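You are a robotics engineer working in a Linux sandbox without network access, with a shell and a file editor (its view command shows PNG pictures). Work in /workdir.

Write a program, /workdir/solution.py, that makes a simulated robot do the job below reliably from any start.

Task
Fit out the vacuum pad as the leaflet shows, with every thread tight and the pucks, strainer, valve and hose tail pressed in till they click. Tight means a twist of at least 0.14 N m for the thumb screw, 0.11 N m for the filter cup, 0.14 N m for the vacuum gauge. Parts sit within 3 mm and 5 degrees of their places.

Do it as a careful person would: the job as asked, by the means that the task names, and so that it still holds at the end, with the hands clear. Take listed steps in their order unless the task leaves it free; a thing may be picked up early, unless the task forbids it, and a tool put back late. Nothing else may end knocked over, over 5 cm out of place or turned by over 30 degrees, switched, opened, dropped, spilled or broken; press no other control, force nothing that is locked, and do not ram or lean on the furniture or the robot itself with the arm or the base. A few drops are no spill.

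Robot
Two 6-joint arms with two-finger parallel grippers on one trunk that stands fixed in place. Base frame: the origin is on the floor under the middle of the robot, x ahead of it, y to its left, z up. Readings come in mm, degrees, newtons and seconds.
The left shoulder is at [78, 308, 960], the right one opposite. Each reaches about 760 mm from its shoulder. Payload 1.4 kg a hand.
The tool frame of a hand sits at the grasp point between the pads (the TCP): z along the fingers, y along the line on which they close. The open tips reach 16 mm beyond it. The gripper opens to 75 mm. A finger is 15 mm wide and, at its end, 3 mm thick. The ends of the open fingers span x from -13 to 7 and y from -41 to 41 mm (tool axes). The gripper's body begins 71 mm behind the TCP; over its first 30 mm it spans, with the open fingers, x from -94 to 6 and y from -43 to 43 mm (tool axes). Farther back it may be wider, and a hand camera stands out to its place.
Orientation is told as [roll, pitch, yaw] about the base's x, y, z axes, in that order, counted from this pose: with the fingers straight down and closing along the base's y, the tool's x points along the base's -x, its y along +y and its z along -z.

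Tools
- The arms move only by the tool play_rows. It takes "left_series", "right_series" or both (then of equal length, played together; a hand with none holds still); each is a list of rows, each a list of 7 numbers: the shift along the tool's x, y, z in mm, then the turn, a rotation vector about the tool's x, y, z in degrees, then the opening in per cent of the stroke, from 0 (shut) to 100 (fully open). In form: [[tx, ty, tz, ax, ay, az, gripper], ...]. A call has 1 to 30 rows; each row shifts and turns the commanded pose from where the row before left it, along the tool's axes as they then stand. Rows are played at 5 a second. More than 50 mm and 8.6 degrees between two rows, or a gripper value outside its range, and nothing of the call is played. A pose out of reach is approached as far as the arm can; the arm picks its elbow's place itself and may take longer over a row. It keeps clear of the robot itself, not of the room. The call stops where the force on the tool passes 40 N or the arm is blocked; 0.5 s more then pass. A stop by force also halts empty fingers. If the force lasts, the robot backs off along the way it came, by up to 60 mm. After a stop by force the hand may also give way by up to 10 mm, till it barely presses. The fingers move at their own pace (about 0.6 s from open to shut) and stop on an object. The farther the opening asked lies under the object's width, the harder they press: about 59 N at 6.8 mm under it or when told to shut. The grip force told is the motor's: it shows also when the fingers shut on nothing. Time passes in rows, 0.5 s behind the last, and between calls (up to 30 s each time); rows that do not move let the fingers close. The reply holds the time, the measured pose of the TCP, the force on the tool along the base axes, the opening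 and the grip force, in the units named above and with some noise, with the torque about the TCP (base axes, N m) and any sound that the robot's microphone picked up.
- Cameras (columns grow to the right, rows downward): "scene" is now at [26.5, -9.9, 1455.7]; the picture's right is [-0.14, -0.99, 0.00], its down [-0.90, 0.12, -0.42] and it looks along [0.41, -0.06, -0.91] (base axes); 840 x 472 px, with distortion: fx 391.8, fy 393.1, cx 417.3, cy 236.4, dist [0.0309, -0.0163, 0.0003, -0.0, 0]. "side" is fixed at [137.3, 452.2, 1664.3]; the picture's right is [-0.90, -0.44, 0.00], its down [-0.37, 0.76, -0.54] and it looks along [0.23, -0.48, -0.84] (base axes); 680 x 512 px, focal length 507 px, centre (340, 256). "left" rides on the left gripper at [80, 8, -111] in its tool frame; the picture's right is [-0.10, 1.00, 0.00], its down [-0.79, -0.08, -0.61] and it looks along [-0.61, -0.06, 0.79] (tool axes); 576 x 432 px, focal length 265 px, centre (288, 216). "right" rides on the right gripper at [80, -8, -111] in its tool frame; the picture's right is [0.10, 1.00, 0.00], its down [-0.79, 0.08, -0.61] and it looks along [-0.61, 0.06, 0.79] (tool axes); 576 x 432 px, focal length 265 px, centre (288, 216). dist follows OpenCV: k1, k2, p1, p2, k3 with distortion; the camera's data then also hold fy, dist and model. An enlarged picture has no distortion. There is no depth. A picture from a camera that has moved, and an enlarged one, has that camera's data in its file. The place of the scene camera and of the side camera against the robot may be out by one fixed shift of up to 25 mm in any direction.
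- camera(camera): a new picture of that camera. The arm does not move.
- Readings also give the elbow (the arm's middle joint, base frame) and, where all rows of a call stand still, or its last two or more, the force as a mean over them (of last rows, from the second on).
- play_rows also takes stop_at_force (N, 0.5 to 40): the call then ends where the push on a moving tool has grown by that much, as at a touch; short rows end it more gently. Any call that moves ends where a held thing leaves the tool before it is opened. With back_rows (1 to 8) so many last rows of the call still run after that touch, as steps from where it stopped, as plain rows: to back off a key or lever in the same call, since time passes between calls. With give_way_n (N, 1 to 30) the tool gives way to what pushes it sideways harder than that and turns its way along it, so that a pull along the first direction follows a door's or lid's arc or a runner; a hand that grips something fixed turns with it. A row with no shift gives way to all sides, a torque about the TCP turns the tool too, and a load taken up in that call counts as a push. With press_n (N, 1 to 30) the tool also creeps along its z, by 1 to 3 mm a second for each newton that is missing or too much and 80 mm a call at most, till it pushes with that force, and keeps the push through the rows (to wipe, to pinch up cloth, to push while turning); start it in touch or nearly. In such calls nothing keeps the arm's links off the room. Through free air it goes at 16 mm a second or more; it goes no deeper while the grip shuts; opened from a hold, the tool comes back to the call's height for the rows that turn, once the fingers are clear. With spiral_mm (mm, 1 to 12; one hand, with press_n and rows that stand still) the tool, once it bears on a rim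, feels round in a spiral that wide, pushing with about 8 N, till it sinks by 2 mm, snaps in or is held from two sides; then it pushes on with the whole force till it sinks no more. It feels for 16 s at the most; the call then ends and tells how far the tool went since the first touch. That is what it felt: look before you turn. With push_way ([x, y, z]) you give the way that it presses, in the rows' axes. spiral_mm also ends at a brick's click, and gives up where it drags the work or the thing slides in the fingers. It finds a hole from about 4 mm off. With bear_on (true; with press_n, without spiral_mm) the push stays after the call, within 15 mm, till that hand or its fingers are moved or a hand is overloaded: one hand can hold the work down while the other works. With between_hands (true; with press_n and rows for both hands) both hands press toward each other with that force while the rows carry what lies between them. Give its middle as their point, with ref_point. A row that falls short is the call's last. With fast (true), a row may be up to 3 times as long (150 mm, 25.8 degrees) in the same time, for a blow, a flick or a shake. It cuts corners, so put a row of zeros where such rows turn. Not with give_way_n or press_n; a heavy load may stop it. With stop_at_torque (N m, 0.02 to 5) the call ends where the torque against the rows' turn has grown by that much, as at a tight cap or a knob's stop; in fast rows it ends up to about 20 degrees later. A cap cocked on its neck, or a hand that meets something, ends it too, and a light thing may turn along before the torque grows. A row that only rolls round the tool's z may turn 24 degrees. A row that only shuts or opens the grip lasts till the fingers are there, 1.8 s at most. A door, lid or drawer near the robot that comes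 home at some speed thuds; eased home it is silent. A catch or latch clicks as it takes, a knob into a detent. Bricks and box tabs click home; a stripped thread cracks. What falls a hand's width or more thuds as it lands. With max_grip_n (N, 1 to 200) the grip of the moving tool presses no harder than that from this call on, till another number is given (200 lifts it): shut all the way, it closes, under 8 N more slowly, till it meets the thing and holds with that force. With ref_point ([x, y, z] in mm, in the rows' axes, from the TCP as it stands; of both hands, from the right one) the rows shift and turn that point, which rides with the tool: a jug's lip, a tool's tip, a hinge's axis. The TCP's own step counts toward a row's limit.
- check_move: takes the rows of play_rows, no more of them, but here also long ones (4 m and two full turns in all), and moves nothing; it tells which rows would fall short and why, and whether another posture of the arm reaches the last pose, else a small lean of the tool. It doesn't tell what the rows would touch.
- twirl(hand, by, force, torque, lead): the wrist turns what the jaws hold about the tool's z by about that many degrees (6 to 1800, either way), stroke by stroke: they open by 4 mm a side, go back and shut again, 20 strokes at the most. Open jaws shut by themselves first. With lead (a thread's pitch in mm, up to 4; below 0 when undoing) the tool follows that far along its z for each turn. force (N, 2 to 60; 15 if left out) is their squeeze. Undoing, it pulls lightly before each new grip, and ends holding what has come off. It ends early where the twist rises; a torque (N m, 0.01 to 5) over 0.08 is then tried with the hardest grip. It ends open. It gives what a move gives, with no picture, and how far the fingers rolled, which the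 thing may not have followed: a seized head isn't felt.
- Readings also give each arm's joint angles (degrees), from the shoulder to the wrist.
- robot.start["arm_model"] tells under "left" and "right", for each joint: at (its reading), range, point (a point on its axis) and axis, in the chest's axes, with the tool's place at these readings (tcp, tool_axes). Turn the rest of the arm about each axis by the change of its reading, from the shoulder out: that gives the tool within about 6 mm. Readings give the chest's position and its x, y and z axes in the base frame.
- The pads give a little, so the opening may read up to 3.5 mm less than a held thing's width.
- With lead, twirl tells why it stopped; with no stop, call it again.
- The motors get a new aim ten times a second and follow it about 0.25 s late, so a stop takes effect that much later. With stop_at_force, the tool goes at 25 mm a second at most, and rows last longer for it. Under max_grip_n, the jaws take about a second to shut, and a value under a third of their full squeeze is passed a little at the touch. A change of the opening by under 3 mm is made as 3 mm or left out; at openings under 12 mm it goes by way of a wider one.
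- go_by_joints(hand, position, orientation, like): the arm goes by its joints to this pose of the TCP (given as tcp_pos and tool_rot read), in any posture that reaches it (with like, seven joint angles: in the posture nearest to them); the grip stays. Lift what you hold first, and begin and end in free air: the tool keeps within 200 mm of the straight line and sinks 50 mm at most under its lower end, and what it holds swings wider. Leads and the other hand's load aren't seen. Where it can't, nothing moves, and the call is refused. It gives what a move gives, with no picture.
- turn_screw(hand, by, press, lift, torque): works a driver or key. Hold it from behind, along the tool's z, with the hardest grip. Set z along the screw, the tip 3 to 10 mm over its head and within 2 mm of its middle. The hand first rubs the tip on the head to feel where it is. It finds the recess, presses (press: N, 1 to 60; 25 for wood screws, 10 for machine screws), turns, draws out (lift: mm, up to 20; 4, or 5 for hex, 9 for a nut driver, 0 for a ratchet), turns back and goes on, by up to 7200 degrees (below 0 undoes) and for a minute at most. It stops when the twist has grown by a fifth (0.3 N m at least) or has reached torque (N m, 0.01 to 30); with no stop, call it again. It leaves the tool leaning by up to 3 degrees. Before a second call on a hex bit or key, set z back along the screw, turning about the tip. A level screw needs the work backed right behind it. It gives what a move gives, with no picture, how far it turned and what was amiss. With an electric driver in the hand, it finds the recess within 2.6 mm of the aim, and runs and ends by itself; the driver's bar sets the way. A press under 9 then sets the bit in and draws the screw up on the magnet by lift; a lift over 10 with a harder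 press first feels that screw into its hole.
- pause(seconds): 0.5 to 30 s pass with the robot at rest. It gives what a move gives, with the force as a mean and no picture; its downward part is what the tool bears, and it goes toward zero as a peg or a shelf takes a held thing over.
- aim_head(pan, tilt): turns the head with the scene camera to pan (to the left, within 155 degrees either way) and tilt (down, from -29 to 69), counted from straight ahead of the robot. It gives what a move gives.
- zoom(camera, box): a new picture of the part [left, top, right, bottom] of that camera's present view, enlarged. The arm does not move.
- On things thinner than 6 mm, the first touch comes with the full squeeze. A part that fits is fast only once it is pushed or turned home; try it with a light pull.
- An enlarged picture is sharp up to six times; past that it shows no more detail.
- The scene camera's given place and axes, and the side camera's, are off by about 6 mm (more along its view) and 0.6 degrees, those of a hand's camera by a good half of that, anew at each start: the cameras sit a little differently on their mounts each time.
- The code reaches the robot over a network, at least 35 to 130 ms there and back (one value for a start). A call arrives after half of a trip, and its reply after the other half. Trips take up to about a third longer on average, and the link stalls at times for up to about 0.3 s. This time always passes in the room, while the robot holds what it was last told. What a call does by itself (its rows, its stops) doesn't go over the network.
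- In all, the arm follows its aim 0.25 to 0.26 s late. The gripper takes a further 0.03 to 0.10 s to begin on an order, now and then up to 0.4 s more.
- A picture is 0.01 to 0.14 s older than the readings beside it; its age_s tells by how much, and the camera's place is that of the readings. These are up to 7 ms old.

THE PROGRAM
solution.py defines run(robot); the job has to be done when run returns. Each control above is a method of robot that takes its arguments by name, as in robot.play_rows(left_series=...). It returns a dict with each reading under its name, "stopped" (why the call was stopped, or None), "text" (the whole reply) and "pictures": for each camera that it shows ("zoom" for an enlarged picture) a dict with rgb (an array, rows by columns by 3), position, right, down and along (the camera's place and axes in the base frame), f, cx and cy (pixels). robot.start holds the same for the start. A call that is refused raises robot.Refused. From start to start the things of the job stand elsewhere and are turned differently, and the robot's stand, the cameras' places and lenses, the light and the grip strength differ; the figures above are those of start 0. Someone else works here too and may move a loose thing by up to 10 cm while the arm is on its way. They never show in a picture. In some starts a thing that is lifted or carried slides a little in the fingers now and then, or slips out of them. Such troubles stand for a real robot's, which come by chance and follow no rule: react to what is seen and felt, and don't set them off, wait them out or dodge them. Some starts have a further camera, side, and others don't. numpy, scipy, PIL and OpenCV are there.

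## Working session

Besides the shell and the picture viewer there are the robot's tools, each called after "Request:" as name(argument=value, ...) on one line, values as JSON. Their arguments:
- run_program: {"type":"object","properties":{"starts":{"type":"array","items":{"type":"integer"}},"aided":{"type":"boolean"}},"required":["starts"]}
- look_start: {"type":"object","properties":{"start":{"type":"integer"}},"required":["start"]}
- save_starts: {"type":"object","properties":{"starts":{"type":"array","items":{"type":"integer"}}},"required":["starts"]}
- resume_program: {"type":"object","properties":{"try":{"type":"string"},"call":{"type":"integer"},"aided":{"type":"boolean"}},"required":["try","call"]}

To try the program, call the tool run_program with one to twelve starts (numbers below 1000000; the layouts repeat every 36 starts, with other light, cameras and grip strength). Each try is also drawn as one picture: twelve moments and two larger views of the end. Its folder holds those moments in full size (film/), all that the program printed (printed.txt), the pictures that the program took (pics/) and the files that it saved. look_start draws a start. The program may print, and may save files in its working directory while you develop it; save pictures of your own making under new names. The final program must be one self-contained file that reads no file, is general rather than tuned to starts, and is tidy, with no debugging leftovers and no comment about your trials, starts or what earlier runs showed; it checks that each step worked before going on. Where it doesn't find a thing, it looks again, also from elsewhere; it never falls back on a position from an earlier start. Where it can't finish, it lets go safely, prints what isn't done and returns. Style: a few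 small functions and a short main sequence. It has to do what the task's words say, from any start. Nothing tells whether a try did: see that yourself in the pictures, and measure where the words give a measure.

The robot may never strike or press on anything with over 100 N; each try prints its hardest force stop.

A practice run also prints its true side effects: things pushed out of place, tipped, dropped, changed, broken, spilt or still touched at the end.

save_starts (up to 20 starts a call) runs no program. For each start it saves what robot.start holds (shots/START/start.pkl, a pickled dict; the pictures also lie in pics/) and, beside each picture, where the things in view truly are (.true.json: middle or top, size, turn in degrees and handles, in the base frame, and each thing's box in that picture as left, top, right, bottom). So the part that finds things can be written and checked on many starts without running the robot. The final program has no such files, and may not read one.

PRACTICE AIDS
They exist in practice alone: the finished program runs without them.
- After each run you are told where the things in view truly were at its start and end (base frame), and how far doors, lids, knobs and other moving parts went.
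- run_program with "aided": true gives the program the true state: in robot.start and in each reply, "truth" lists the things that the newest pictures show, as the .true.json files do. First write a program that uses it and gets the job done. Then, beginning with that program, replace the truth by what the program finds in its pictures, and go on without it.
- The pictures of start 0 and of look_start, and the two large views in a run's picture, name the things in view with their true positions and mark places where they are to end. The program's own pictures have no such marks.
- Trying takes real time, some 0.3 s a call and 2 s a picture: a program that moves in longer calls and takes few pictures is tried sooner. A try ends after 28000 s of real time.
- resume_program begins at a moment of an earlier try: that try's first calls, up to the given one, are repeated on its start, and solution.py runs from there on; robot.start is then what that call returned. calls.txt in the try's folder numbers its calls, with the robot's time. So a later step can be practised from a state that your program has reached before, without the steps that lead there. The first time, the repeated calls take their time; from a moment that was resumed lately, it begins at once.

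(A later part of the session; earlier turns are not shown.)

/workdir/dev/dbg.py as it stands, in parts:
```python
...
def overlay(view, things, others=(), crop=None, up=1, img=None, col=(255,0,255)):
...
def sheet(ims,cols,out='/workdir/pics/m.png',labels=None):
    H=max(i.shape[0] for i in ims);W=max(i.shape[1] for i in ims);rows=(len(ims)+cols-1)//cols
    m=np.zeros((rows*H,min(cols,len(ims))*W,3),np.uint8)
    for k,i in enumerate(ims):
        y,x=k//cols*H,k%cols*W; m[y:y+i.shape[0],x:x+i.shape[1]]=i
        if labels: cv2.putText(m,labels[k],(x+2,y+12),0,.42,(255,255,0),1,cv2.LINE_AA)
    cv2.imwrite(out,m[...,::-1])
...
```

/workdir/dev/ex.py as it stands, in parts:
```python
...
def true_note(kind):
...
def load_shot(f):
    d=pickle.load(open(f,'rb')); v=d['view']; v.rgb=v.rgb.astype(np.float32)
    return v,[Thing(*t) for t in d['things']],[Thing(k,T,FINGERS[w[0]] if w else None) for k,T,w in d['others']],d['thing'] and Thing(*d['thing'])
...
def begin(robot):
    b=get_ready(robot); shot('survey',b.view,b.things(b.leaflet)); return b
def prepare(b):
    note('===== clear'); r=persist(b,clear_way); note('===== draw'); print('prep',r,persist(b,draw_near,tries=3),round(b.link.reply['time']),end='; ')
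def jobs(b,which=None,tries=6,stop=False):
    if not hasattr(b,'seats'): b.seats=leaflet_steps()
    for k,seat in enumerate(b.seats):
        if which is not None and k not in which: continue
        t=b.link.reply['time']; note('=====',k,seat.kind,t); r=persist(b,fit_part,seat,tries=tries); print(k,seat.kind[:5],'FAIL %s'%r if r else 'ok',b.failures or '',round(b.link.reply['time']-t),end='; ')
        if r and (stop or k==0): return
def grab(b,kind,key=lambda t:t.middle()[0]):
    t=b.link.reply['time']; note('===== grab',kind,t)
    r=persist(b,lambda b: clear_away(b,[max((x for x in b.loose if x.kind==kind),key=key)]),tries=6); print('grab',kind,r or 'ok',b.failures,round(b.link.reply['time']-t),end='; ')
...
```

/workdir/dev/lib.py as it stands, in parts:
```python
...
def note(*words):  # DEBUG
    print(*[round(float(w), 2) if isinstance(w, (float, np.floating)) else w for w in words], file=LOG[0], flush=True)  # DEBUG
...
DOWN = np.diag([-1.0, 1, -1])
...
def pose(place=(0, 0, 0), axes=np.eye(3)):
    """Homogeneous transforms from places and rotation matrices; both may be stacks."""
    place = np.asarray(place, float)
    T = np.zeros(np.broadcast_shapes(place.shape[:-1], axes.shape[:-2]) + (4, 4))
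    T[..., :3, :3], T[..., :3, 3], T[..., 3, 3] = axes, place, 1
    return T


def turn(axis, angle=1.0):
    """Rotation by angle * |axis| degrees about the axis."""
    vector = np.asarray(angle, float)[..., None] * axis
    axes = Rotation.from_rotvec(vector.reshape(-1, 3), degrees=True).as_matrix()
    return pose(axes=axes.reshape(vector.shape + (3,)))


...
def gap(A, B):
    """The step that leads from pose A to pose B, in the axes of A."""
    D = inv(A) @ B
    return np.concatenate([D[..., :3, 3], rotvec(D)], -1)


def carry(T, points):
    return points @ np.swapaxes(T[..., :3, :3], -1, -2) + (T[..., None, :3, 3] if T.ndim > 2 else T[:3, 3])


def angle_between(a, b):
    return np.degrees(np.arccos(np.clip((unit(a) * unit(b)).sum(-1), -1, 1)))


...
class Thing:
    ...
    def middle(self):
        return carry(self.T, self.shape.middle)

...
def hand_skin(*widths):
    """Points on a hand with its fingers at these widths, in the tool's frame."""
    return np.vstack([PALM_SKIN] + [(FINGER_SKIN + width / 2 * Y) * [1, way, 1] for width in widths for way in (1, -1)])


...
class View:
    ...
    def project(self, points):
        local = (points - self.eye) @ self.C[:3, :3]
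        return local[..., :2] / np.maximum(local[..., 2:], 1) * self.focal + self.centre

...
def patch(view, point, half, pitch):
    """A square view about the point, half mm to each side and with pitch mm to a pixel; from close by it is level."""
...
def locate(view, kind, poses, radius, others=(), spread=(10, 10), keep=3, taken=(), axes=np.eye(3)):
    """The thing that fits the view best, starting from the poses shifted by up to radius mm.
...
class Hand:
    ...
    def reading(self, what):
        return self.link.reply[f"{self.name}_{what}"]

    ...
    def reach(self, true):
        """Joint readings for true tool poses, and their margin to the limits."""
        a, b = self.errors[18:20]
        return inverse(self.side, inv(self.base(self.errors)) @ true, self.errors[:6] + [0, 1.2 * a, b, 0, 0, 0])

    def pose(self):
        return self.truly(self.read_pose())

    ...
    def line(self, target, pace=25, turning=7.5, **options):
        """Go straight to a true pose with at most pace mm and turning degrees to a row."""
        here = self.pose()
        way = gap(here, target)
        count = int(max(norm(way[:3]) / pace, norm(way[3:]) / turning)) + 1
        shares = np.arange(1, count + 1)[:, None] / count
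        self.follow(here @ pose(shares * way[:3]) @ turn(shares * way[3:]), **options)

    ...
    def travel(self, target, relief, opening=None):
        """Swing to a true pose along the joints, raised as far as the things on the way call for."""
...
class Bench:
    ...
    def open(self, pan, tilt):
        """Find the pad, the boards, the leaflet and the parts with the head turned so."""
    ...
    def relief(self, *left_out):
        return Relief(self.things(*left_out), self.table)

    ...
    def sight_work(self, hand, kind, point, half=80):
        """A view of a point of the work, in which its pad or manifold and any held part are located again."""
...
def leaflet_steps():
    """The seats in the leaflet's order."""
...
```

View /workdir/pics/m1.png

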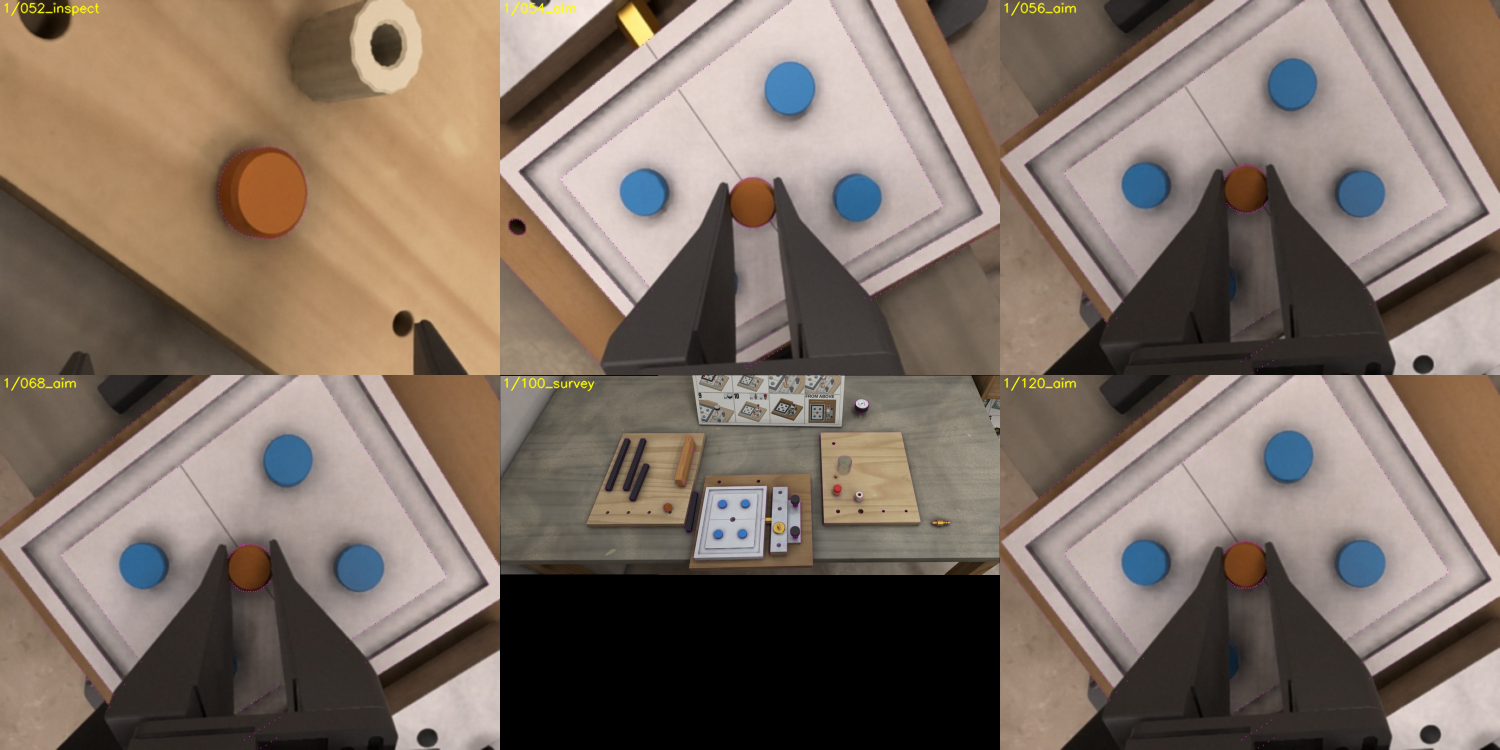

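View /workdir/pics/m.png

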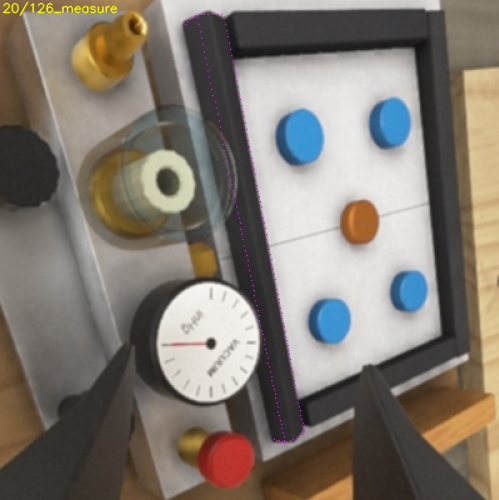

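```bash
cd /workdir; awk '/===== 7 strainer/{n++} n>=1' runs/051_start1/log.txt | grep "take\|arrive\|seen\|grip\|set down\|rest/free" | cut -c1-120 | uniq | head -60; cat > dev/st1.py <<'EOF'
import sys,glob; sys.path.insert(0,'/workdir/dev')
from ex import *
ims=[];labs=[]
for n in sys.argv[2:]:
    f=glob.glob('/workdir/runs/%s/sh/%03d_*.pkl'%(sys.argv[1],int(n)))[0]
    v,things,others,_=load_shot(f); t=things[-1]
    ims.append(overlay(v,[t],others,crop=(t.middle(),24),up=480)); labs.append(n)
    if len(things)>1: print(n,gap(things[0].T,t.T),carry(inv(things[0].T),v.eye))
sheet(ims,3,labels=labs)
EOF
python3 dev/st1.py 051_start1 54 56 65 66 68 120
```

```text
 rest/free 0.9 0.91 2.6 [-0.2  0.2  0.3]
 seen strainer 0.9 9.76 [-0.3 -1.2 -0. ] 0.02
take strainer left 9.48 7.65 tilt 19.99 19.0 35.0
 seen strainer 0.92 9.99 [ 2.8 -2.   0. ] 0.02
 grip 17.4 [-0.4  1.  -0.5 -0.3  0.1  0. ]
arrive strainer 1.84 tilt 20.04
arrive strainer 3.57 tilt 29.71
arrive strainer 3.59 tilt 29.65
arrive strainer 3.59 tilt 29.56
set down 51.8 [404.3 328.3 779.7] tilt 34.3 64.0
 rest/free 0.75 0.72 70.86 [ 0.5 -0.7 -1.4]
 seen strainer 0.75 8.0 [-0.1 -3.  -0.1] 63.95
take strainer left 9.65 5.92 tilt 33.95 19.0 35.0
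 seen strainer 0.86 10.03 [0.6 1.8 0.1] 63.92
 grip 17.6 [ 0.9  1.2  0.2 -0.   0.1  0. ]
arrive strainer 3.71 tilt 29.89
arrive strainer 3.67 tilt 29.98
arrive strainer 3.66 tilt 30.0
set down 51.55 [404.3 328.3 778.1] tilt 33.86 64.0
 rest/free 0.79 0.79 63.35 [ 1.7 -1.2 -3.2]
 seen strainer 0.79 8.25 [-1.4 -2.  -0. ] 64.01
take strainer left 9.38 5.7 tilt 34.01 19.0 35.0
 seen strainer 0.87 10.03 [0.3 2.  0.1] 64.03
 grip 17.4 [ 0.1  0.9 -0.2 -0.2  0.   0.1]
arrive strainer 3.65 tilt 29.9
arrive strainer 3.66 tilt 29.92
set down 51.56 [404.6 328.9 779. ] tilt 33.92 64.0
 rest/free 0.79 0.81 63.64 [ 1.2 -1.4 -3.1]
 seen strainer 0.79 8.3 [ 1.2 -1.2 -0.1] 64.02
take strainer left 9.13 5.44 tilt 34.02 19.0 35.0
 seen strainer 0.81 10.03 [0.4 1.4 0. ] 63.96
 grip 17.4 [-0.7 -0.3 -0.1 -0.  -0.1 -0.1]
arrive strainer 3.64 tilt 29.84
arrive strainer 3.63 tilt 29.81
arrive strainer 3.64 tilt 29.85
set down 51.57 [404.8 329.3 779.4] tilt 34.0 64.0
 rest/free 0.77 0.8 63.4 [ 1.7 -0.8 -2.9]
 seen strainer 0.77 8.47 [-0.8 -1.7  0.1] 64.01
take strainer left 9.23 5.55 tilt 34.01 19.0 35.0
 seen strainer 0.88 10.03 [0.3 1.5 0.1] 64.01
 grip 17.4 [-0.4 -0.  -0.3  0.2 -0.  -0.1]
arrive strainer 3.64 tilt 29.86
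arrive strainer 3.66 tilt 29.9
set down 51.56 [404.8 329.2 779.3] tilt 33.94 64.0
 rest/free 0.79 0.79 63.82 [ 1.4 -1.  -2.8]
 seen strainer 0.79 8.26 [-0.7 -1.4  0.1] 64.02
take strainer left 9.19 5.5 tilt 34.02 19.0 35.0
 seen strainer 0.87 10.03 [0.6 0.9 0.1] 64.02
 grip 17.4 [ 0.1  0.7 -1.  -0.1  0.   0.1]
arrive strainer 3.67 tilt 29.93
arrive strainer 3.66 tilt 29.92
arrive strainer 3.68 tilt 29.99
set down 51.55 [404.6 328.9 779.9] tilt 33.89 64.0
 rest/free 0.77 0.78 63.19 [ 1.7 -0.9 -3.5]
 seen strainer 0.77 8.44 [ 0.1 -2.5  0.1] 64.01
take strainer left 9.53 5.86 tilt 34.01 19.0 35.0
 seen strainer 0.87 10.03 [1.  1.3 0.1] 63.99
 grip 17.4 [-0.8  0.7 -0.3 -0.1  0.  -0.1]
arrive strainer 3.64 tilt 29.9
arrive strainer 3.65 tilt 29.96
54 [  -2.4    0.7   20.7    9.9    7.8 -134.9] [-28.8 -26.9 172. ]
56 [-0.6  1.9 12.3  0.1  0.2 45.2] [ 13.5   6.6 167.5]
68 [ 0.8  0.1 11.3 -0.4  0.1 60.2] [ 14.6   5.9 165.5]
120 [-1.6  1.1 10.   0.4  0.1 59.8] [ 12.2   3.2 164.7]
```

View /workdir/pics/m.png

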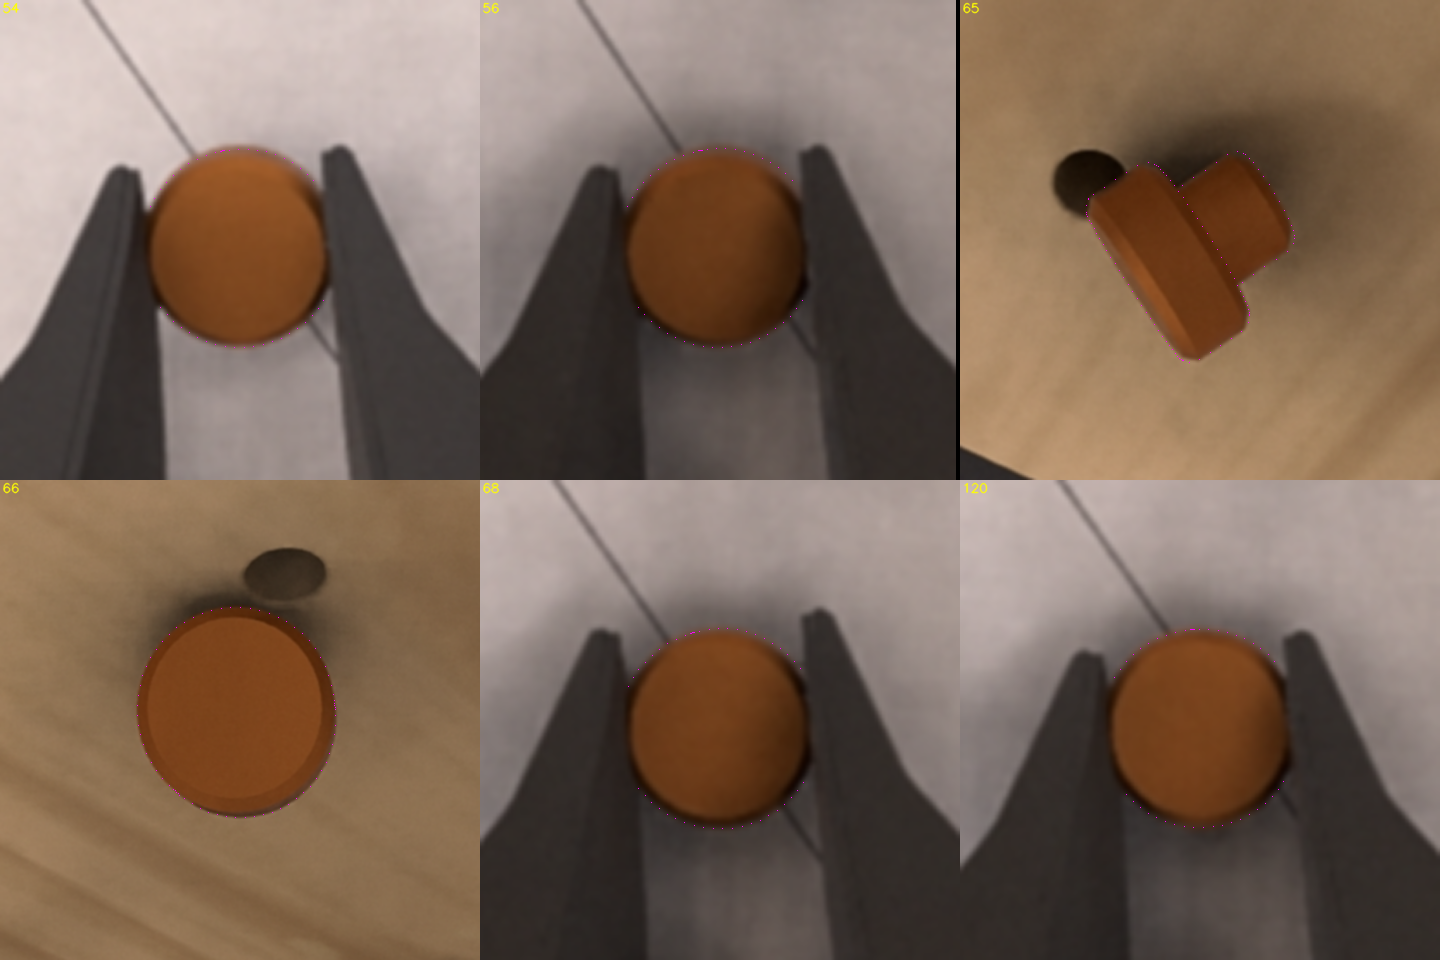

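```bash
cd /workdir; cat > dev/pk.py <<'EOF'
import re,sys,numpy as np,cv2
np.set_printoptions(precision=2,suppress=True,linewidth=200)
txt=open('/workdir/runs/051_start1/log.txt').read().split('===== 7 strainer')[1]
R=[]
for a,part in enumerate(txt.split('TROUBLE')):
    for m in re.finditer(r'peck \[(.*?)\] \[(.*?)\] (\S+)',part):
        R.append([a,*map(float,m[1].split()),*map(float,m[2].split()),float(m[3])])
R=np.array(R)
A=np.c_[R[:,1:3],np.ones(len(R))]
M=np.linalg.lstsq(A,R[:,3:5],rcond=None)[0]; print(M.T, np.std(A@M-R[:,3:5],axis=0), np.linalg.svd(M[:2]))
im=np.full((600,600,3),255,np.uint8)
for a in range(10):
    r=R[R[:,0]==a]; med=np.median(r[:,5]); print(a,med,r[:,5].min(),r[:,5].max(),r[:,6].mean())
    for x in r:
        c=np.clip((x[5]-med)/1.0,-1,1); cv2.circle(im,(int(300+x[3]*50),int(300-x[4]*50)),6,(int(128-127*c),100,int(128+127*c)),-1)
for k in range(-5,6): cv2.line(im,(300+50*k,295),(300+50*k,305),0); cv2.line(im,(295,300+50*k),(305,300+50*k),0)
cv2.imwrite('/workdir/pics/m.png',im)
EOF
python3 dev/pk.py; grep calibrated runs/051_start1/log.txt; awk '/===== 3 puck/{n++} /===== 7 str/{n=0} n>=1' runs/051_start1/log.txt | grep "=====\|take\|arrive\|peck\|sank" | cut -c1-120; for f in runs/04[5-9]*/log.txt runs/051*/log.txt; do awk '/===== 7 strainer/{n++} /===== 8/{n=0} n>=1' $f | grep "arrive\|peck\|sank" | awk -v f=$f '/arrive/{t=$5} /peck/{c++} /sank/{print f,t,c,$0}' | cut -c1-120; done
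```

```text
[[ 1.14 -0.64  0.43]
 [-0.47  1.28 -0.58]] [0.8  0.86] SVDResult(U=array([[-0.63,  0.77],
       [ 0.77,  0.63]]), S=array([1.77, 0.66]), Vh=array([[-0.69,  0.73],
       [ 0.73,  0.69]]))
0 -0.95 -1.5 0.3 5.0
1 0.5 -0.5 2.0 5.979166666666667
2 0.7 -0.3 1.7 5.95
3 0.5 -0.4 1.4 5.7749999999999995
4 0.5 -0.2 1.2 5.616666666666667
5 -0.1 -0.7 1.1 5.2625
6 0.55 -0.7 1.7 6.041666666666667
7 0.6 -0.5 1.8 5.666666666666667
8 0.8500000000000001 0.1 2.0 6.104166666666667
9 0.7 -0.0 2.0 5.858333333333333
calibrated left [41.6  4.6  1.3  5.5  6.8  1.4  0.8  2.2  4.6  1.4  1.1] 10 [ 1.6  0.2 -1.7 -0.3  0.2  0.3] [0.1 0.1 0.  0.1]
calibrated right [26.7  4.4  5.4  1.5  3.5 32.8 24.4 24.9 20.9 10.7 27.2] 5 [ 6.7  3.1 18.8 -0.2 -5.5  7. ] [ 0.3 -0.1 -0.5  0.4]
calibrated right [24.2  9.7  1.3  1.4  1.4  0.9  3.8  0.6  3.7  3.4  1.8] 10 [ 2.5  1.5 -5.3  0.1  0.2 -0.2] [ 0.3  0.1 -0.2 -0.1]
===== 3 puck 677.4
take puck left 3.41 2.75 tilt 4.84 20.0 36.0
arrive puck 0.33 tilt 0.48
  peck [0. 0.] [ 0.4 -0.3 -4.1] 0.4
  sank [ 0.  -0.4  1.8 -0.1 -0.   0.1] 3.5
===== 4 puck 740.9
take puck left 3.48 3.14 tilt 0.04 20.0 36.0
arrive puck 0.34 tilt 0.13
  peck [0. 0.] [-1.2 -0.5 -5. ] 2.6
  sank [-0.9 -0.6  3.6 -0.2  0.1 -0.2] 3.3
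===== 5 puck 792.6
take puck left 36.94 10.53 tilt 49.99 6.0 22.0
take puck left 36.99 10.6 tilt 50.0 6.0 22.0
take puck left 7.2 5.44 tilt 31.03 20.0 36.0
arrive puck 1.79 tilt 20.13
  peck [0. 0.] [-0.5  0.2 -5.9] 0.6
  sank [-0.6  0.8  1.5  0.1  0.2 -0. ] 4.7
===== 6 puck 944.7
take puck left 38.42 10.98 tilt 50.02 6.0 22.0
take puck left 16.14 8.7 tilt 49.98 20.0 36.0
arrive puck 6.51 tilt 40.31
  peck [0. 0.] [-2.  -1.  -0.3] 4.3
  peck [-0.4  0.4] [-0.5  0.3 -3.3] 0.6
  sank [-0.5 -0.   3.4 -0.3 -0.2  0.1] 3.6
runs/047_start13/log.txt 0.21 1   sank [-0.2  0.4  0.6  0.1 -0.1 -0. ] 0.7
runs/047_start23/log.txt 0.44 3   sank [ 0.1  0.5  0.2  0.1 -0.   0. ] 0.6
runs/047_start6/log.txt 0.09 1   sank [-0.1 -0.3  1.3  0.   0.1  0.1] 2.3
runs/047_start9/log.txt 0.18 1   sank [-0.4 -0.1  1.5  0.2  0.  -0.1] 0.0
runs/049_start0/log.txt 19.85 1   sank [ 0.  -0.6  2.2 -0.1 -0.1 -0.1] 2.3
runs/049_start10/log.txt 40.33 2   sank [ 0.8  1.1  1.5 -0.  -0.1  0.1] 2.3
runs/049_start12/log.txt 0.32 1   sank [ 0.1  0.2  0.6  0.1 -0.2  0.1] 0.3
runs/049_start17/log.txt 30.11 3   sank [-0.4 -0.2  3.1  0.1 -0.3  0.1] 2.0
runs/051_start18/log.txt 0.29 1   sank [ 0.5 -0.3  1.1 -0.1  0.   0.1] 2.2
runs/051_start19/log.txt 0.15 1   sank [-0.1 -0.2  0.4  0.1 -0.  -0.1] 1.5
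runs/051_start20/log.txt 0.32 3   sank [ 0.3 -0.3  1.2  0.2  0.1 -0.1] 0.3
```

View /workdir/pics/m.png

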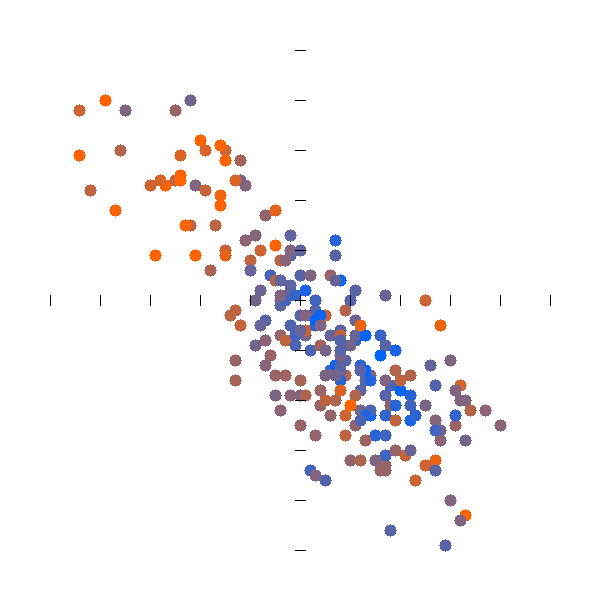

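```bash
cd /workdir; cat > dev/st2.py <<'EOF'
import sys,glob; sys.path.insert(0,'/workdir/dev')
from ex import *
ims=[];labs=[]
for a in sys.argv[1:]:
    r,n=a.split(':')
    f=glob.glob('/workdir/runs/%s/sh/%03d_*.pkl'%(r,int(n)))[0]
    v,things,others,_=load_shot(f); t=things[-1]
    p,_=patch(v,t.middle(),14,0.06)
    g=np.log(p.rgb[...,0]+3); g=g-cv2.GaussianBlur(g,(0,0),25)*0.75; g=np.clip((g-np.median(g[150:300,150:300]))*700+128,0,255)
    im=np.dstack([g]*3).astype(np.uint8)
    for rad,z,col in (8.7,8,(255,0,0)),(9.5,0.8,(0,255,0)):
        for u in p.project(carry(t.T,rad*turn(Z,np.arange(0,360,12))[:,:3,0]+z*Z)): cv2.circle(im,(int(u[0]),int(u[1])),1,col,-1)
    ims.append(im); labs.append(a[4:]+' %.0f'%angle_between(v.eye-t.middle(),t.T[:3,2]))
sheet(ims,3,labels=labs)
EOF
grep -A14 "===== 7 str" runs/049_start17/log.txt runs/049_start0/log.txt | grep "#\|take"; python3 dev/st2.py 051_start1:54 051_start1:56 051_start1:66 051_start1:68 051_start1:100 051_start1:120 2>&1 | tail -1;  python3 dev/st2.py 051_start1:54 051_start1:56 051_start1:66 051_start1:68 051_start1:92 051_start1:120
```

```text
runs/049_start17/log.txt-   #50 inspect
runs/049_start17/log.txt-take strainer left 9.77 7.94 tilt 43.97 19.0 35.0
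runs/049_start17/log.txt-   #51 hover
runs/049_start17/log.txt-   #52 survey
runs/049_start17/log.txt-   #53 inspect
runs/049_start0/log.txt-   #45 inspect
runs/049_start0/log.txt-take strainer right 20.54 2.68 tilt 6.02 19.0 35.0
runs/049_start0/log.txt-   #46 hover
IndexError: list index out of range
```

View /workdir/pics/m.png

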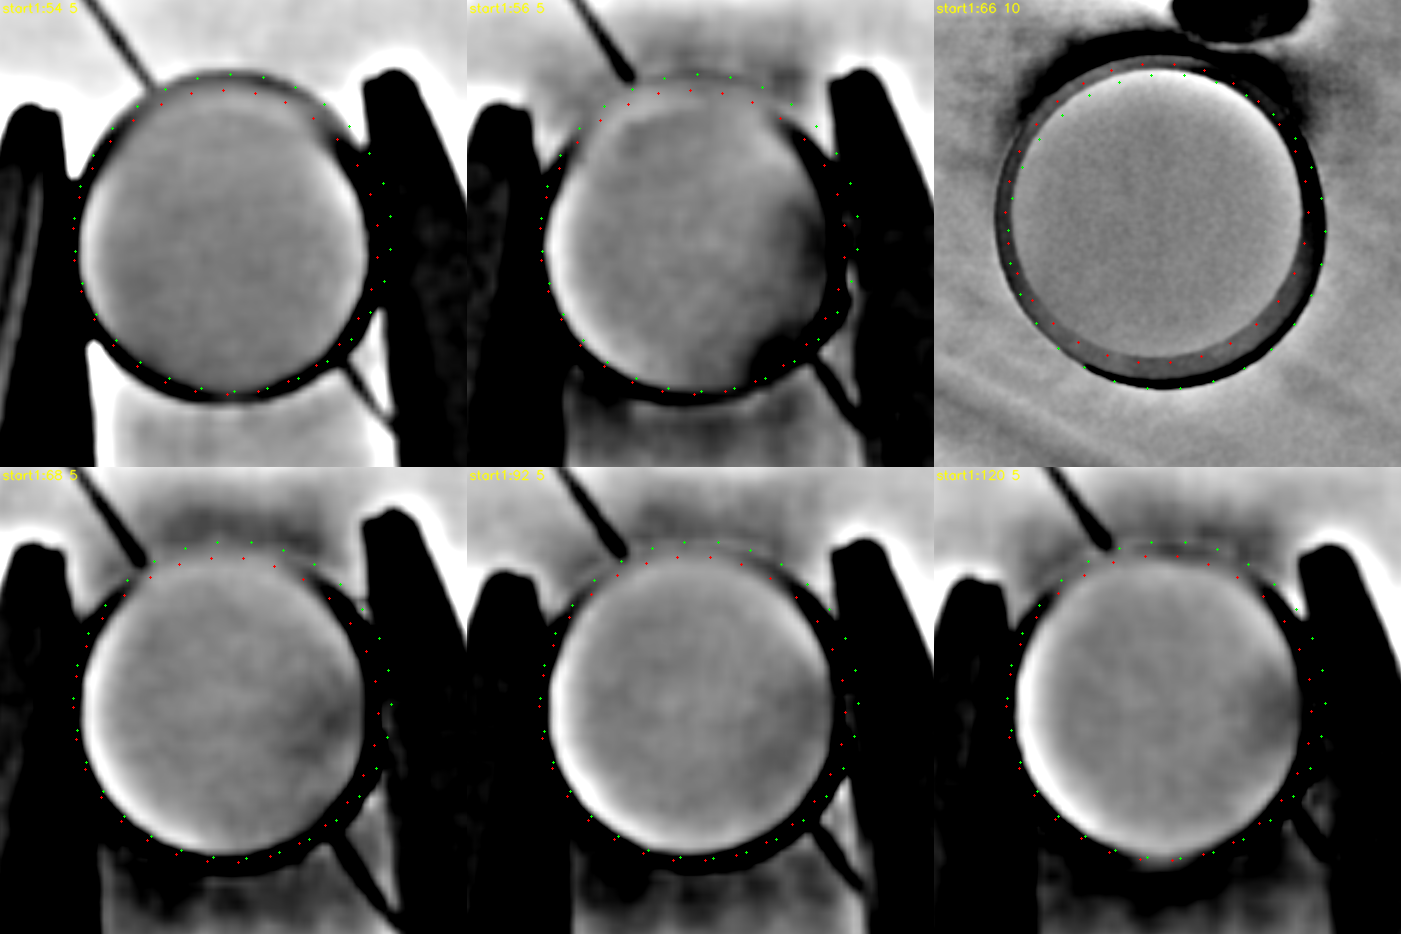

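```bash
cd /workdir; grep -h "stands .* strip" runs/04[5-9]*/log.txt runs/051*/log.txt | sed 's/.*\[//; s/\]//' | awk '{m=($1>$3?$1:$3)-$2; printf "%.1f\n", m}' | sort -n | uniq -c | awk '{printf "%s:%s ",$2,$1}'; echo; cat > dev/roll3.py <<'EOF'
import sys,glob; sys.path.insert(0,'/workdir/dev')
from ex import *
seats=[s for s in leaflet_steps() if 'strip' in s.kind]
for f in ['051_start20/sh/126','049_start12/sh/173','049_start17/sh/154','049_start10/sh/167','049_start12/sh/085']:
    v,things,others,_=load_shot('/workdir/runs/'+f+'_measure.pkl')
    t=things[-1]
    pad=[o for o in others if o.kind=='pad'][0]
    seat=min((s for s in seats if s.kind==t.kind),key=lambda s: norm((pad.T@s.T)[:3,3]-t.middle()))
    place=pad.T@seat.T
    out=[]
    for roll in 0,21,-21,33,-33,45:
        T=place@pose([0,-np.sign(roll)*1.3*(abs(roll)<40),{0:0,21:1.7,33:3,45:2.3}[abs(roll)]])@turn(X,roll)
        s=locate(v,t.kind,T[None],3,others,(2,1.5),1)
        out.append('%.2f(%4.0f|%4.1f %4.1f)'%(s.quality,gap(place,s.T)[3],*gap(place,s.T)[1:3]))
    print(f,*out,carry(inv(place),v.eye).round(0))
EOF
OMP_NUM_THREADS=1 python3 dev/roll3.py; grep -h "measure .* strip" runs/051*/log.txt | awk '{print $4}' | sort | uniq -c | awk '{printf "%s:%s ",$2,$1}'
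cat > solution.py <<'EOF'
import sys; sys.path.insert(0,'/workdir/dev')
from ex import *
@safe
def run(robot):
    b=begin(robot); prepare(b); seats=leaflet_steps(); inner=lib.take_aim
    def aim(bench,hand,seat):
        inner(bench,hand,seat); true_note('strainer'); note('   MODEL',gap(bench.pad.T,hand.held.T) if hand.held else None)
    lib.take_aim=aim
    grab(b,'strainer'); b.seats=seats; jobs(b,[7],tries=2)
EOF
```

```text
0.7:2 0.8:4 0.9:2 1.0:5 1.1:5 1.2:6 1.3:10 1.4:7 1.5:7 1.6:4 1.7:4 1.8:1 1.9:1 2.1:1 4.2:2 
051_start20/sh/126 0.64(   0| 1.2  0.5) 0.59(  21| 1.4  2.3) 0.63( -21| 0.9  1.9) 0.76(  33| 2.3  3.0) 0.69( -33| 4.7  2.6) 0.63(  45| 2.4  2.2) [ 15. 137. 198.]
049_start12/sh/173 0.62(  -0| 1.5  1.0) 0.55(  21| 1.8  1.5) 0.80( -21| 1.0  2.7) 0.58(  33|-3.1  3.1) 0.77( -33|-0.1  3.2) 0.64(  45| 1.1  2.7) [-11. 132. 195.]
049_start17/sh/154 0.62(  -0| 0.4  0.5) 0.57(  21| 1.6  2.0) 0.82( -21| 0.1  2.0) 0.60(  33|-3.3  3.2) 0.82( -33|-0.6  3.2) 0.63(  45| 0.6  2.5) [-16. 135. 209.]
049_start10/sh/167 0.65(  -0| 1.1  0.3) 0.52(  21| 1.4  1.9) 0.63( -21|-0.8  1.9) 0.43(  33|-1.4  2.7) 0.45( -33|-1.2  3.1) 0.43(  45|-1.6  1.9) [-119.   12.  200.]
049_start12/sh/085 0.71(   0|-1.2  0.3) 0.63(  21| 2.4  2.1) 0.68( -21|-2.1  1.9) 0.49(  33| 1.2  3.1) 0.47( -33| 1.3  2.8) 0.47(  45|-1.8  2.2) [-120.  -13.  200.]
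0.24:2 0.28:1 0.29:1 0.33:1 0.46:2 0.54:1 0.64:1 0.68:1 0.73:1 0.76:2 0.77:1 0.8:4 0.81:4 0.82:5 0.83:2 0.84:6 0.85:7 0.86:6 0.87:11 0.88:10 0.89:6 0.9:6 0.91:3 0.92:4 0.93:2 
```

Request:
run_program(starts=[1], aided=true)

```text
start 1: the program ran to its end; ended at 289 s after 208 calls; force stops 0; side effects: none; picture: runs/052_start1/film.png
truly, at the start (base frame, mm): vacuum pad middle [530.0, 110.0, 758.0], turned -90.0 degrees; long seal strip middle [560.0, 480.0, 764.0], turned -90.0 degrees; long seal strip middle [560.0, 436.0, 764.0], turned -90.0 degrees; short seal strip middle [503.0, 408.0, 764.0], turned -94.0 degrees; short seal strip middle [428.0, 266.0, 746.0], turned 92.0 degrees; wooden fence middle [560.0, 300.0, 770.0], turned 0.0 degrees; manifold block middle [560.0, -211.0, 778.0], turned -90.0 degrees; filter cartridge middle [453.0, -142.0, 770.0], turned 97.0 degrees; thumb screw middle [420.0, -200.0, 767.0], turned -90.0 degrees; thumb screw middle [505.0, -321.0, 748.0], turned -82.0 degrees; bronze strainer middle [420.0, -145.0, 758.0], turned -90.0 degrees; support puck middle [397.0, 529.0, 748.0], turned -126.0 degrees; support puck middle [420.0, 465.0, 757.0], turned -179.0 degrees; support puck middle [353.0, 455.0, 748.0], turned 41.0 degrees; support puck middle [569.0, 533.0, 748.0], turned 101.0 degrees; filter cup middle [542.0, -112.0, 778.0], turned 75.0 degrees
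truly, at the end (base frame, mm): vacuum pad middle [408.0, 110.0, 758.0], turned -89.0 degrees; long seal strip middle [560.0, 480.0, 764.0], turned -90.0 degrees; long seal strip middle [560.0, 436.0, 764.0], turned -90.0 degrees; short seal strip middle [503.0, 408.0, 764.0], turned -94.0 degrees; short seal strip middle [428.0, 266.0, 746.0], turned 92.0 degrees; wooden fence middle [560.0, 300.0, 770.0], turned 0.0 degrees; manifold block middle [560.0, -211.0, 778.0], turned -90.0 degrees; filter cartridge middle [453.0, -142.0, 770.0], turned 97.0 degrees; thumb screw middle [420.0, -200.0, 767.0], turned -90.0 degrees; thumb screw middle [505.0, -321.0, 748.0], turned -82.0 degrees; bronze strainer middle [393.0, 158.0, 777.0], turned -3.0 degrees; support puck middle [397.0, 529.0, 748.0], turned -126.0 degrees; support puck middle [420.0, 465.0, 757.0], turned -179.0 degrees; support puck middle [353.0, 455.0, 748.0], turned 41.0 degrees; support puck middle [569.0, 533.0, 748.0], turned 101.0 degrees; filter cup middle [542.0, -112.0, 778.0], turned 75.0 degrees
prep None None 188; grab strainer ok 0 47; 7 strai ok  54; cpu 58
```

```bash
cd /workdir; awk '/===== grab/{n++} n>=1' runs/052_start1/log.txt | grep -v "settle\|anchor" | cut -c1-150;  awk '/===== 7 strainer/{n++} n>=1' runs/051_start1/log.txt | grep "work" | head -20
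```

```text
===== grab strainer 187.7
 rest/free 0.89 0.9 3.07 [0.2 0.3 0.4]
   #5 inspect
 seen strainer 0.89 9.69 [-0.8 -1.8 -0. ] 0.02
take strainer left 58.95 8.27 tilt 40.01 19.0 35.0
   #6 hover
 seen strainer 0.82 7.17 [ 2.3 -1.1  0.1] 0.17
 grip 17.4 [-0.3  0.  -0.8  0.  -0.1  0. ]
 lifted 8.99 [-0.1, 0.1, -1.0]
 held 0.65 [-0.2 -0.3 -0.5 -0.  -0.   0. ]
set down 51.41 [410.8 326.8 782.6] tilt 24.29 64.0
===== 7 strainer 234.4
 rest/free 0.79 0.81 62.92 [ 0.2 -0.5 -1. ]
   #7 inspect
 seen strainer 0.79 6.63 [ 1.8  0.2 -0.1] 63.99
take strainer left 9.94 6.31 tilt 33.99 19.0 35.0
   #8 hover
 seen strainer 0.83 10.03 [-1.1 -1.   0. ] 63.91
 grip 17.6 [-0.4 -0.2  1.2 -0.   0.  -0.2]
 lifted 12.44 [-0.6, 0.1, -1.3]
 held 0.8 [ 0.1  0.  -0.1  0.   0.  -0. ]
arrive strainer 3.64 tilt 29.99
 work pad 0.68 [-0.1 -1.4 -0.8 -0.1  0.  -0.1]
 held 0.81 [-0.   0.  -0.1  0.   0.  -0. ]
   #9 aim
   TRUE strainer [-0.1  2.3 20. ] 86.0 1
   MODEL [ 0.5  1.8 21.3  0.1 -0.  60.2]
  dry [ 0.7  0.3 12.4 -0.  -0.1  0.1]
 work pad 0.68 [-0.2 -0.1 -0.3 -0.   0.   0. ]
 held 0.79 [ 0. -0. -0.  0.  0. -0.]
   #10 aim
   TRUE strainer [ 0.8  0.2 12. ] 86.0 1
   MODEL [ 0.9  0.4 12.7 -0.1 -0.1 60.1]
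  peck [0. 0.] [ 0.5 -0.  -5.3] 1.9
  sank [ 0.9 -0.1  3.5  0.1 -0.3 -0.1] 2.1
   stir [0.1 0.1 0.3] 2.5
  down [ 1.1  0.6  3.5  0.  -0.2  0.1] 2.5
 work pad 0.65 [0.9 1.7 1.5 0.  0.  0.3]
measure strainer 0.88 [ 0.6  0.2  5.4 -0.2 -0.1  0. ]
   TRUE strainer [-0.2  0.3  1. ] 86.0 0
   #11 measure
 work pad 0.71 [-0.3  0.2  0.1  0.1 -0.   0.1]
   TRUE strainer [-0.2  0.3  1. ] 86.0 0
   MODEL None
  poke 4.12 [1.0, -0.4, 3.4] [-0.3  1.7  1.6]
  poke 8.25 [-0.4, 0.0, 6.0] [-0.5  1.4  0.4]
  poke 12.38 [-0.7, 0.6, 11.6] [-0.7  1.7 -0.6]
  poke 16.5 [0.3, 0.4, 14.5] [-0.7  2.2 -1.7]
   << heard: snap
  poke 20.62 [1.0, -0.4, 19.6] [-0.5  1.6 -3.1]
  poke 4 [0.7, 0.8, 5.3] [-0.6  0.3 -0.3]
stands strainer [-0.3]
 work pad 0.69 [ 1.2  1.3 -0.3  0.   0.2  0.2]
 work pad 0.71 [-0.9 -1.2 -0.5 -0.1 -0.1 -0.2]
 work pad 0.7 [ 0.1 -0.6 -0.2 -0.  -0.1 -0.1]
 work pad 0.69 [ 0.7  1.1 -0.4 -0.1 -0.1  0.2]
 work pad 0.7 [-0.2  0.4  0.3  0.   0.1  0. ]
 work pad 0.69 [-0.  -0.4  0.3  0.   0.  -0.1]
 work pad 0.69 [ 0.2  0.2 -0.8 -0.2 -0.1  0.1]
 work pad 0.7 [0.1 0.3 0.8 0.1 0.1 0. ]
 work pad 0.7 [-0.4  0.  -0.3  0.   0.  -0. ]
 work pad 0.68 [ 0.6  0.2 -0.8 -0.4 -0.4  0.1]
 work pad 0.68 [-0.5 -1.5  0.7  0.2  0.3  0.2]
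 work pad 0.68 [-0.6 -0.9  0.3  0.1  0.1 -0.1]
 work pad 0.68 [ 1.2  0.9 -1.  -0.1 -0.1  0.1]
 work pad 0.68 [-0.3  0.7  0.7  0.1  0.1  0. ]
 work pad 0.68 [-0.   0.  -0.1  0.   0.   0.1]
 work pad 0.68 [ 0.2 -0.2 -0.7 -0.  -0.  -0. ]
 work pad 0.68 [-0.4 -0.2  0.8  0.   0.  -0.1]
 work pad 0.68 [-0.2 -0.6  0.2 -0.   0.  -0.1]
 work pad 0.68 [ 1.   0.1 -0.8 -0.1 -0.1  0.1]
 work pad 0.69 [-0.9 -1.9  0.4  0.   0.1 -0.1]
```

```bash
cd /workdir; cat > solution.py <<'EOF'
import sys; sys.path.insert(0,'/workdir/dev')
from ex import *
@safe
def run(robot):
    b=begin(robot); prepare(b); hand=b.hands[0]
    # fingertips beyond the pad board's far... use the plate's -y edge (17 mm step down to the board)
    def touch(tilt,d,width,y0=-74.7):
        tool=b.pad.T@pose([0,y0-d,0])@turn(Z,-90)@turn(Y,-tilt)@pose(axes=DOWN)@pose([6,0,-16])
        back=tool[:3,:3]@-X
        if tilt and (back[2]>0 or (b.pad.T[:3,1]@back)<0): note('wrong way',back)
        if hand.reach(tool)[1]<2: return note('unreachable',tilt,d)
        hand.travel(pose(40*Z)@tool,b.relief(),width); b.sight_work(hand,'pad',b.pad.T[:3,3],100)
        tool=b.pad.T@pose([0,y0-d,0])@turn(Z,-90)@turn(Y,-tilt)@pose(axes=DOWN)@pose([6,0,-16])
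        for z in range(14,-22,-3):
            hand.line(pose(z*Z)@tool,1.5); off=carry(inv(b.pad.T),carry(hand.pose(),np.array([-6,0,16.])))
            if off[2]>z+3.5: break
        P=carry(inv(b.pad.T)@hand.pose(),hand_skin(width)); over=P[:,1]>y0
        note('TOUCH tilt',tilt,'d',d,'rear tip corner at',off,'model lowest over plate',P[over&(P[:,1]<74),2].min(),'force',hand.reading('ft_force')[2])
        hand.line(pose(45*Z)@tool)
    for tilt,d in (0,-30),(30,-30),(30,10),(30,20),(30,30),(30,40),(30,55),(40,-30),(40,15),(40,30),(40,45),(20,-30),(20,10),(20,20),(20,30):
        touch(tilt,d,19)
EOF
```

```text
(no output)
```

Request:
run_program(starts=[1], aided=true)

```text
start 1: the program ran to its end; ended at 473 s after 322 calls; force stops 0; side effects: none; picture: runs/053_start1/film.png
truly, at the start (base frame, mm): vacuum pad middle [530.0, 110.0, 758.0], turned -90.0 degrees; long seal strip middle [560.0, 480.0, 764.0], turned -90.0 degrees; long seal strip middle [560.0, 436.0, 764.0], turned -90.0 degrees; short seal strip middle [503.0, 408.0, 764.0], turned -94.0 degrees; short seal strip middle [428.0, 266.0, 746.0], turned 92.0 degrees; wooden fence middle [560.0, 300.0, 770.0], turned 0.0 degrees; manifold block middle [560.0, -211.0, 778.0], turned -90.0 degrees; filter cartridge middle [453.0, -142.0, 770.0], turned 97.0 degrees; thumb screw middle [420.0, -200.0, 767.0], turned -90.0 degrees; thumb screw middle [505.0, -321.0, 748.0], turned -82.0 degrees; bronze strainer middle [420.0, -145.0, 758.0], turned -90.0 degrees; support puck middle [397.0, 529.0, 748.0], turned -126.0 degrees; support puck middle [420.0, 465.0, 757.0], turned -179.0 degrees; support puck middle [353.0, 455.0, 748.0], turned 41.0 degrees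; support puck middle [569.0, 533.0, 748.0], turned 101.0 degrees; filter cup middle [542.0, -112.0, 778.0], turned 75.0 degrees
truly, at the end (base frame, mm): vacuum pad middle [405.0, 110.0, 759.0], turned -89.0 degrees; long seal strip middle [560.0, 480.0, 764.0], turned -90.0 degrees; long seal strip middle [560.0, 436.0, 764.0], turned -90.0 degrees; short seal strip middle [503.0, 408.0, 764.0], turned -94.0 degrees; short seal strip middle [428.0, 266.0, 746.0], turned 92.0 degrees; wooden fence middle [560.0, 300.0, 770.0], turned 0.0 degrees; manifold block middle [560.0, -211.0, 778.0], turned -90.0 degrees; filter cartridge middle [453.0, -142.0, 770.0], turned 97.0 degrees; thumb screw middle [420.0, -200.0, 767.0], turned -90.0 degrees; thumb screw middle [505.0, -321.0, 748.0], turned -82.0 degrees; bronze strainer middle [420.0, -145.0, 758.0], turned -90.0 degrees; support puck middle [397.0, 529.0, 748.0], turned -126.0 degrees; support puck middle [420.0, 465.0, 757.0], turned -179.0 degrees; support puck middle [353.0, 455.0, 748.0], turned 41.0 degrees; support puck middle [569.0, 533.0, 748.0], turned 101.0 degrees; filter cup middle [542.0, -112.0, 778.0], turned 75.0 degrees
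prep None None 186; cpu 53
```

```bash
cd /workdir; grep "TOUCH\|wrong\|unreach\|ERR" runs/053_start1/log.txt
```

```text
TOUCH tilt 0 d -30 rear tip corner at [  1.1 -45.1   0.6] model lowest over plate -0.14 force 5.6
wrong way [ 0.  -0.9  0.5]
TOUCH tilt 30 d -30 rear tip corner at [  0.9 -45.    5.8] model lowest over plate -0.87 force 3.6
wrong way [ 0.  -0.9  0.5]
TOUCH tilt 30 d 10 rear tip corner at [  0.5 -84.6   6.5] model lowest over plate -0.09 force 5.3
wrong way [ 0.  -0.9  0.5]
TOUCH tilt 30 d 20 rear tip corner at [  1.1 -94.8 -10.8] model lowest over plate 1.89 force 6.4
wrong way [ 0.  -0.9  0.5]
TOUCH tilt 30 d 30 rear tip corner at [   0.9 -104.5  -11.1] model lowest over plate 18.27 force 5.1
wrong way [ 0.  -0.9  0.5]
TOUCH tilt 30 d 40 rear tip corner at [   0.2 -114.6  -10.8] model lowest over plate 32.3 force 5.2
wrong way [ 0.  -0.9  0.5]
TOUCH tilt 30 d 55 rear tip corner at [   0.5 -129.5  -11.2] model lowest over plate 32.13 force 6.0
wrong way [ 0.  -0.8  0.7]
TOUCH tilt 40 d -30 rear tip corner at [ -0.8 -44.7   7.1] model lowest over plate -1.23 force 6.9
wrong way [ 0.  -0.8  0.7]
TOUCH tilt 40 d 15 rear tip corner at [  1.5 -90.3  -0.3] model lowest over plate -0.17 force 1.9
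wrong way [ 0.  -0.8  0.7]
TOUCH tilt 40 d 30 rear tip corner at [   0.6 -104.3   -9.2] model lowest over plate 6.07 force 4.6
wrong way [ 0.  -0.8  0.7]
TOUCH tilt 40 d 45 rear tip corner at [   1.1 -120.4   -9.4] model lowest over plate 5.42 force 4.2
wrong way [ 0.  -0.9  0.4]
TOUCH tilt 20 d -30 rear tip corner at [ -0.4 -45.2   4.2] model lowest over plate -0.61 force 5.6
wrong way [ 0.  -0.9  0.4]
TOUCH tilt 20 d 10 rear tip corner at [  0.2 -83.8   4.8] model lowest over plate 0.04 force 7.6
wrong way [ 0.  -0.9  0.4]
TOUCH tilt 20 d 20 rear tip corner at [ -0.2 -93.9 -12.2] model lowest over plate 8.11 force 3.8
wrong way [ 0.  -0.9  0.4]
TOUCH tilt 20 d 30 rear tip corner at [   0.4 -104.7  -12.2] model lowest over plate 36.26 force 4.8
```

```bash
cd /workdir; sed -i 's/turn(Z,-90)@turn(Y,-tilt)/turn(Z,90)@turn(Y,tilt)/g' solution.py; sed -i 's/for tilt,d in .*/for tilt,d in (30,-30),(30,10),(30,20),(30,30),(30,40),(30,55),(40,-30),(40,15),(40,30),(20,-30),(20,10),(20,20),(20,30),(0,4),(0,10):/' solution.py; sed -i 's/range(14,-22,-3)/range(20,-22,-3)/' solution.py
```

```text
(no output)
```

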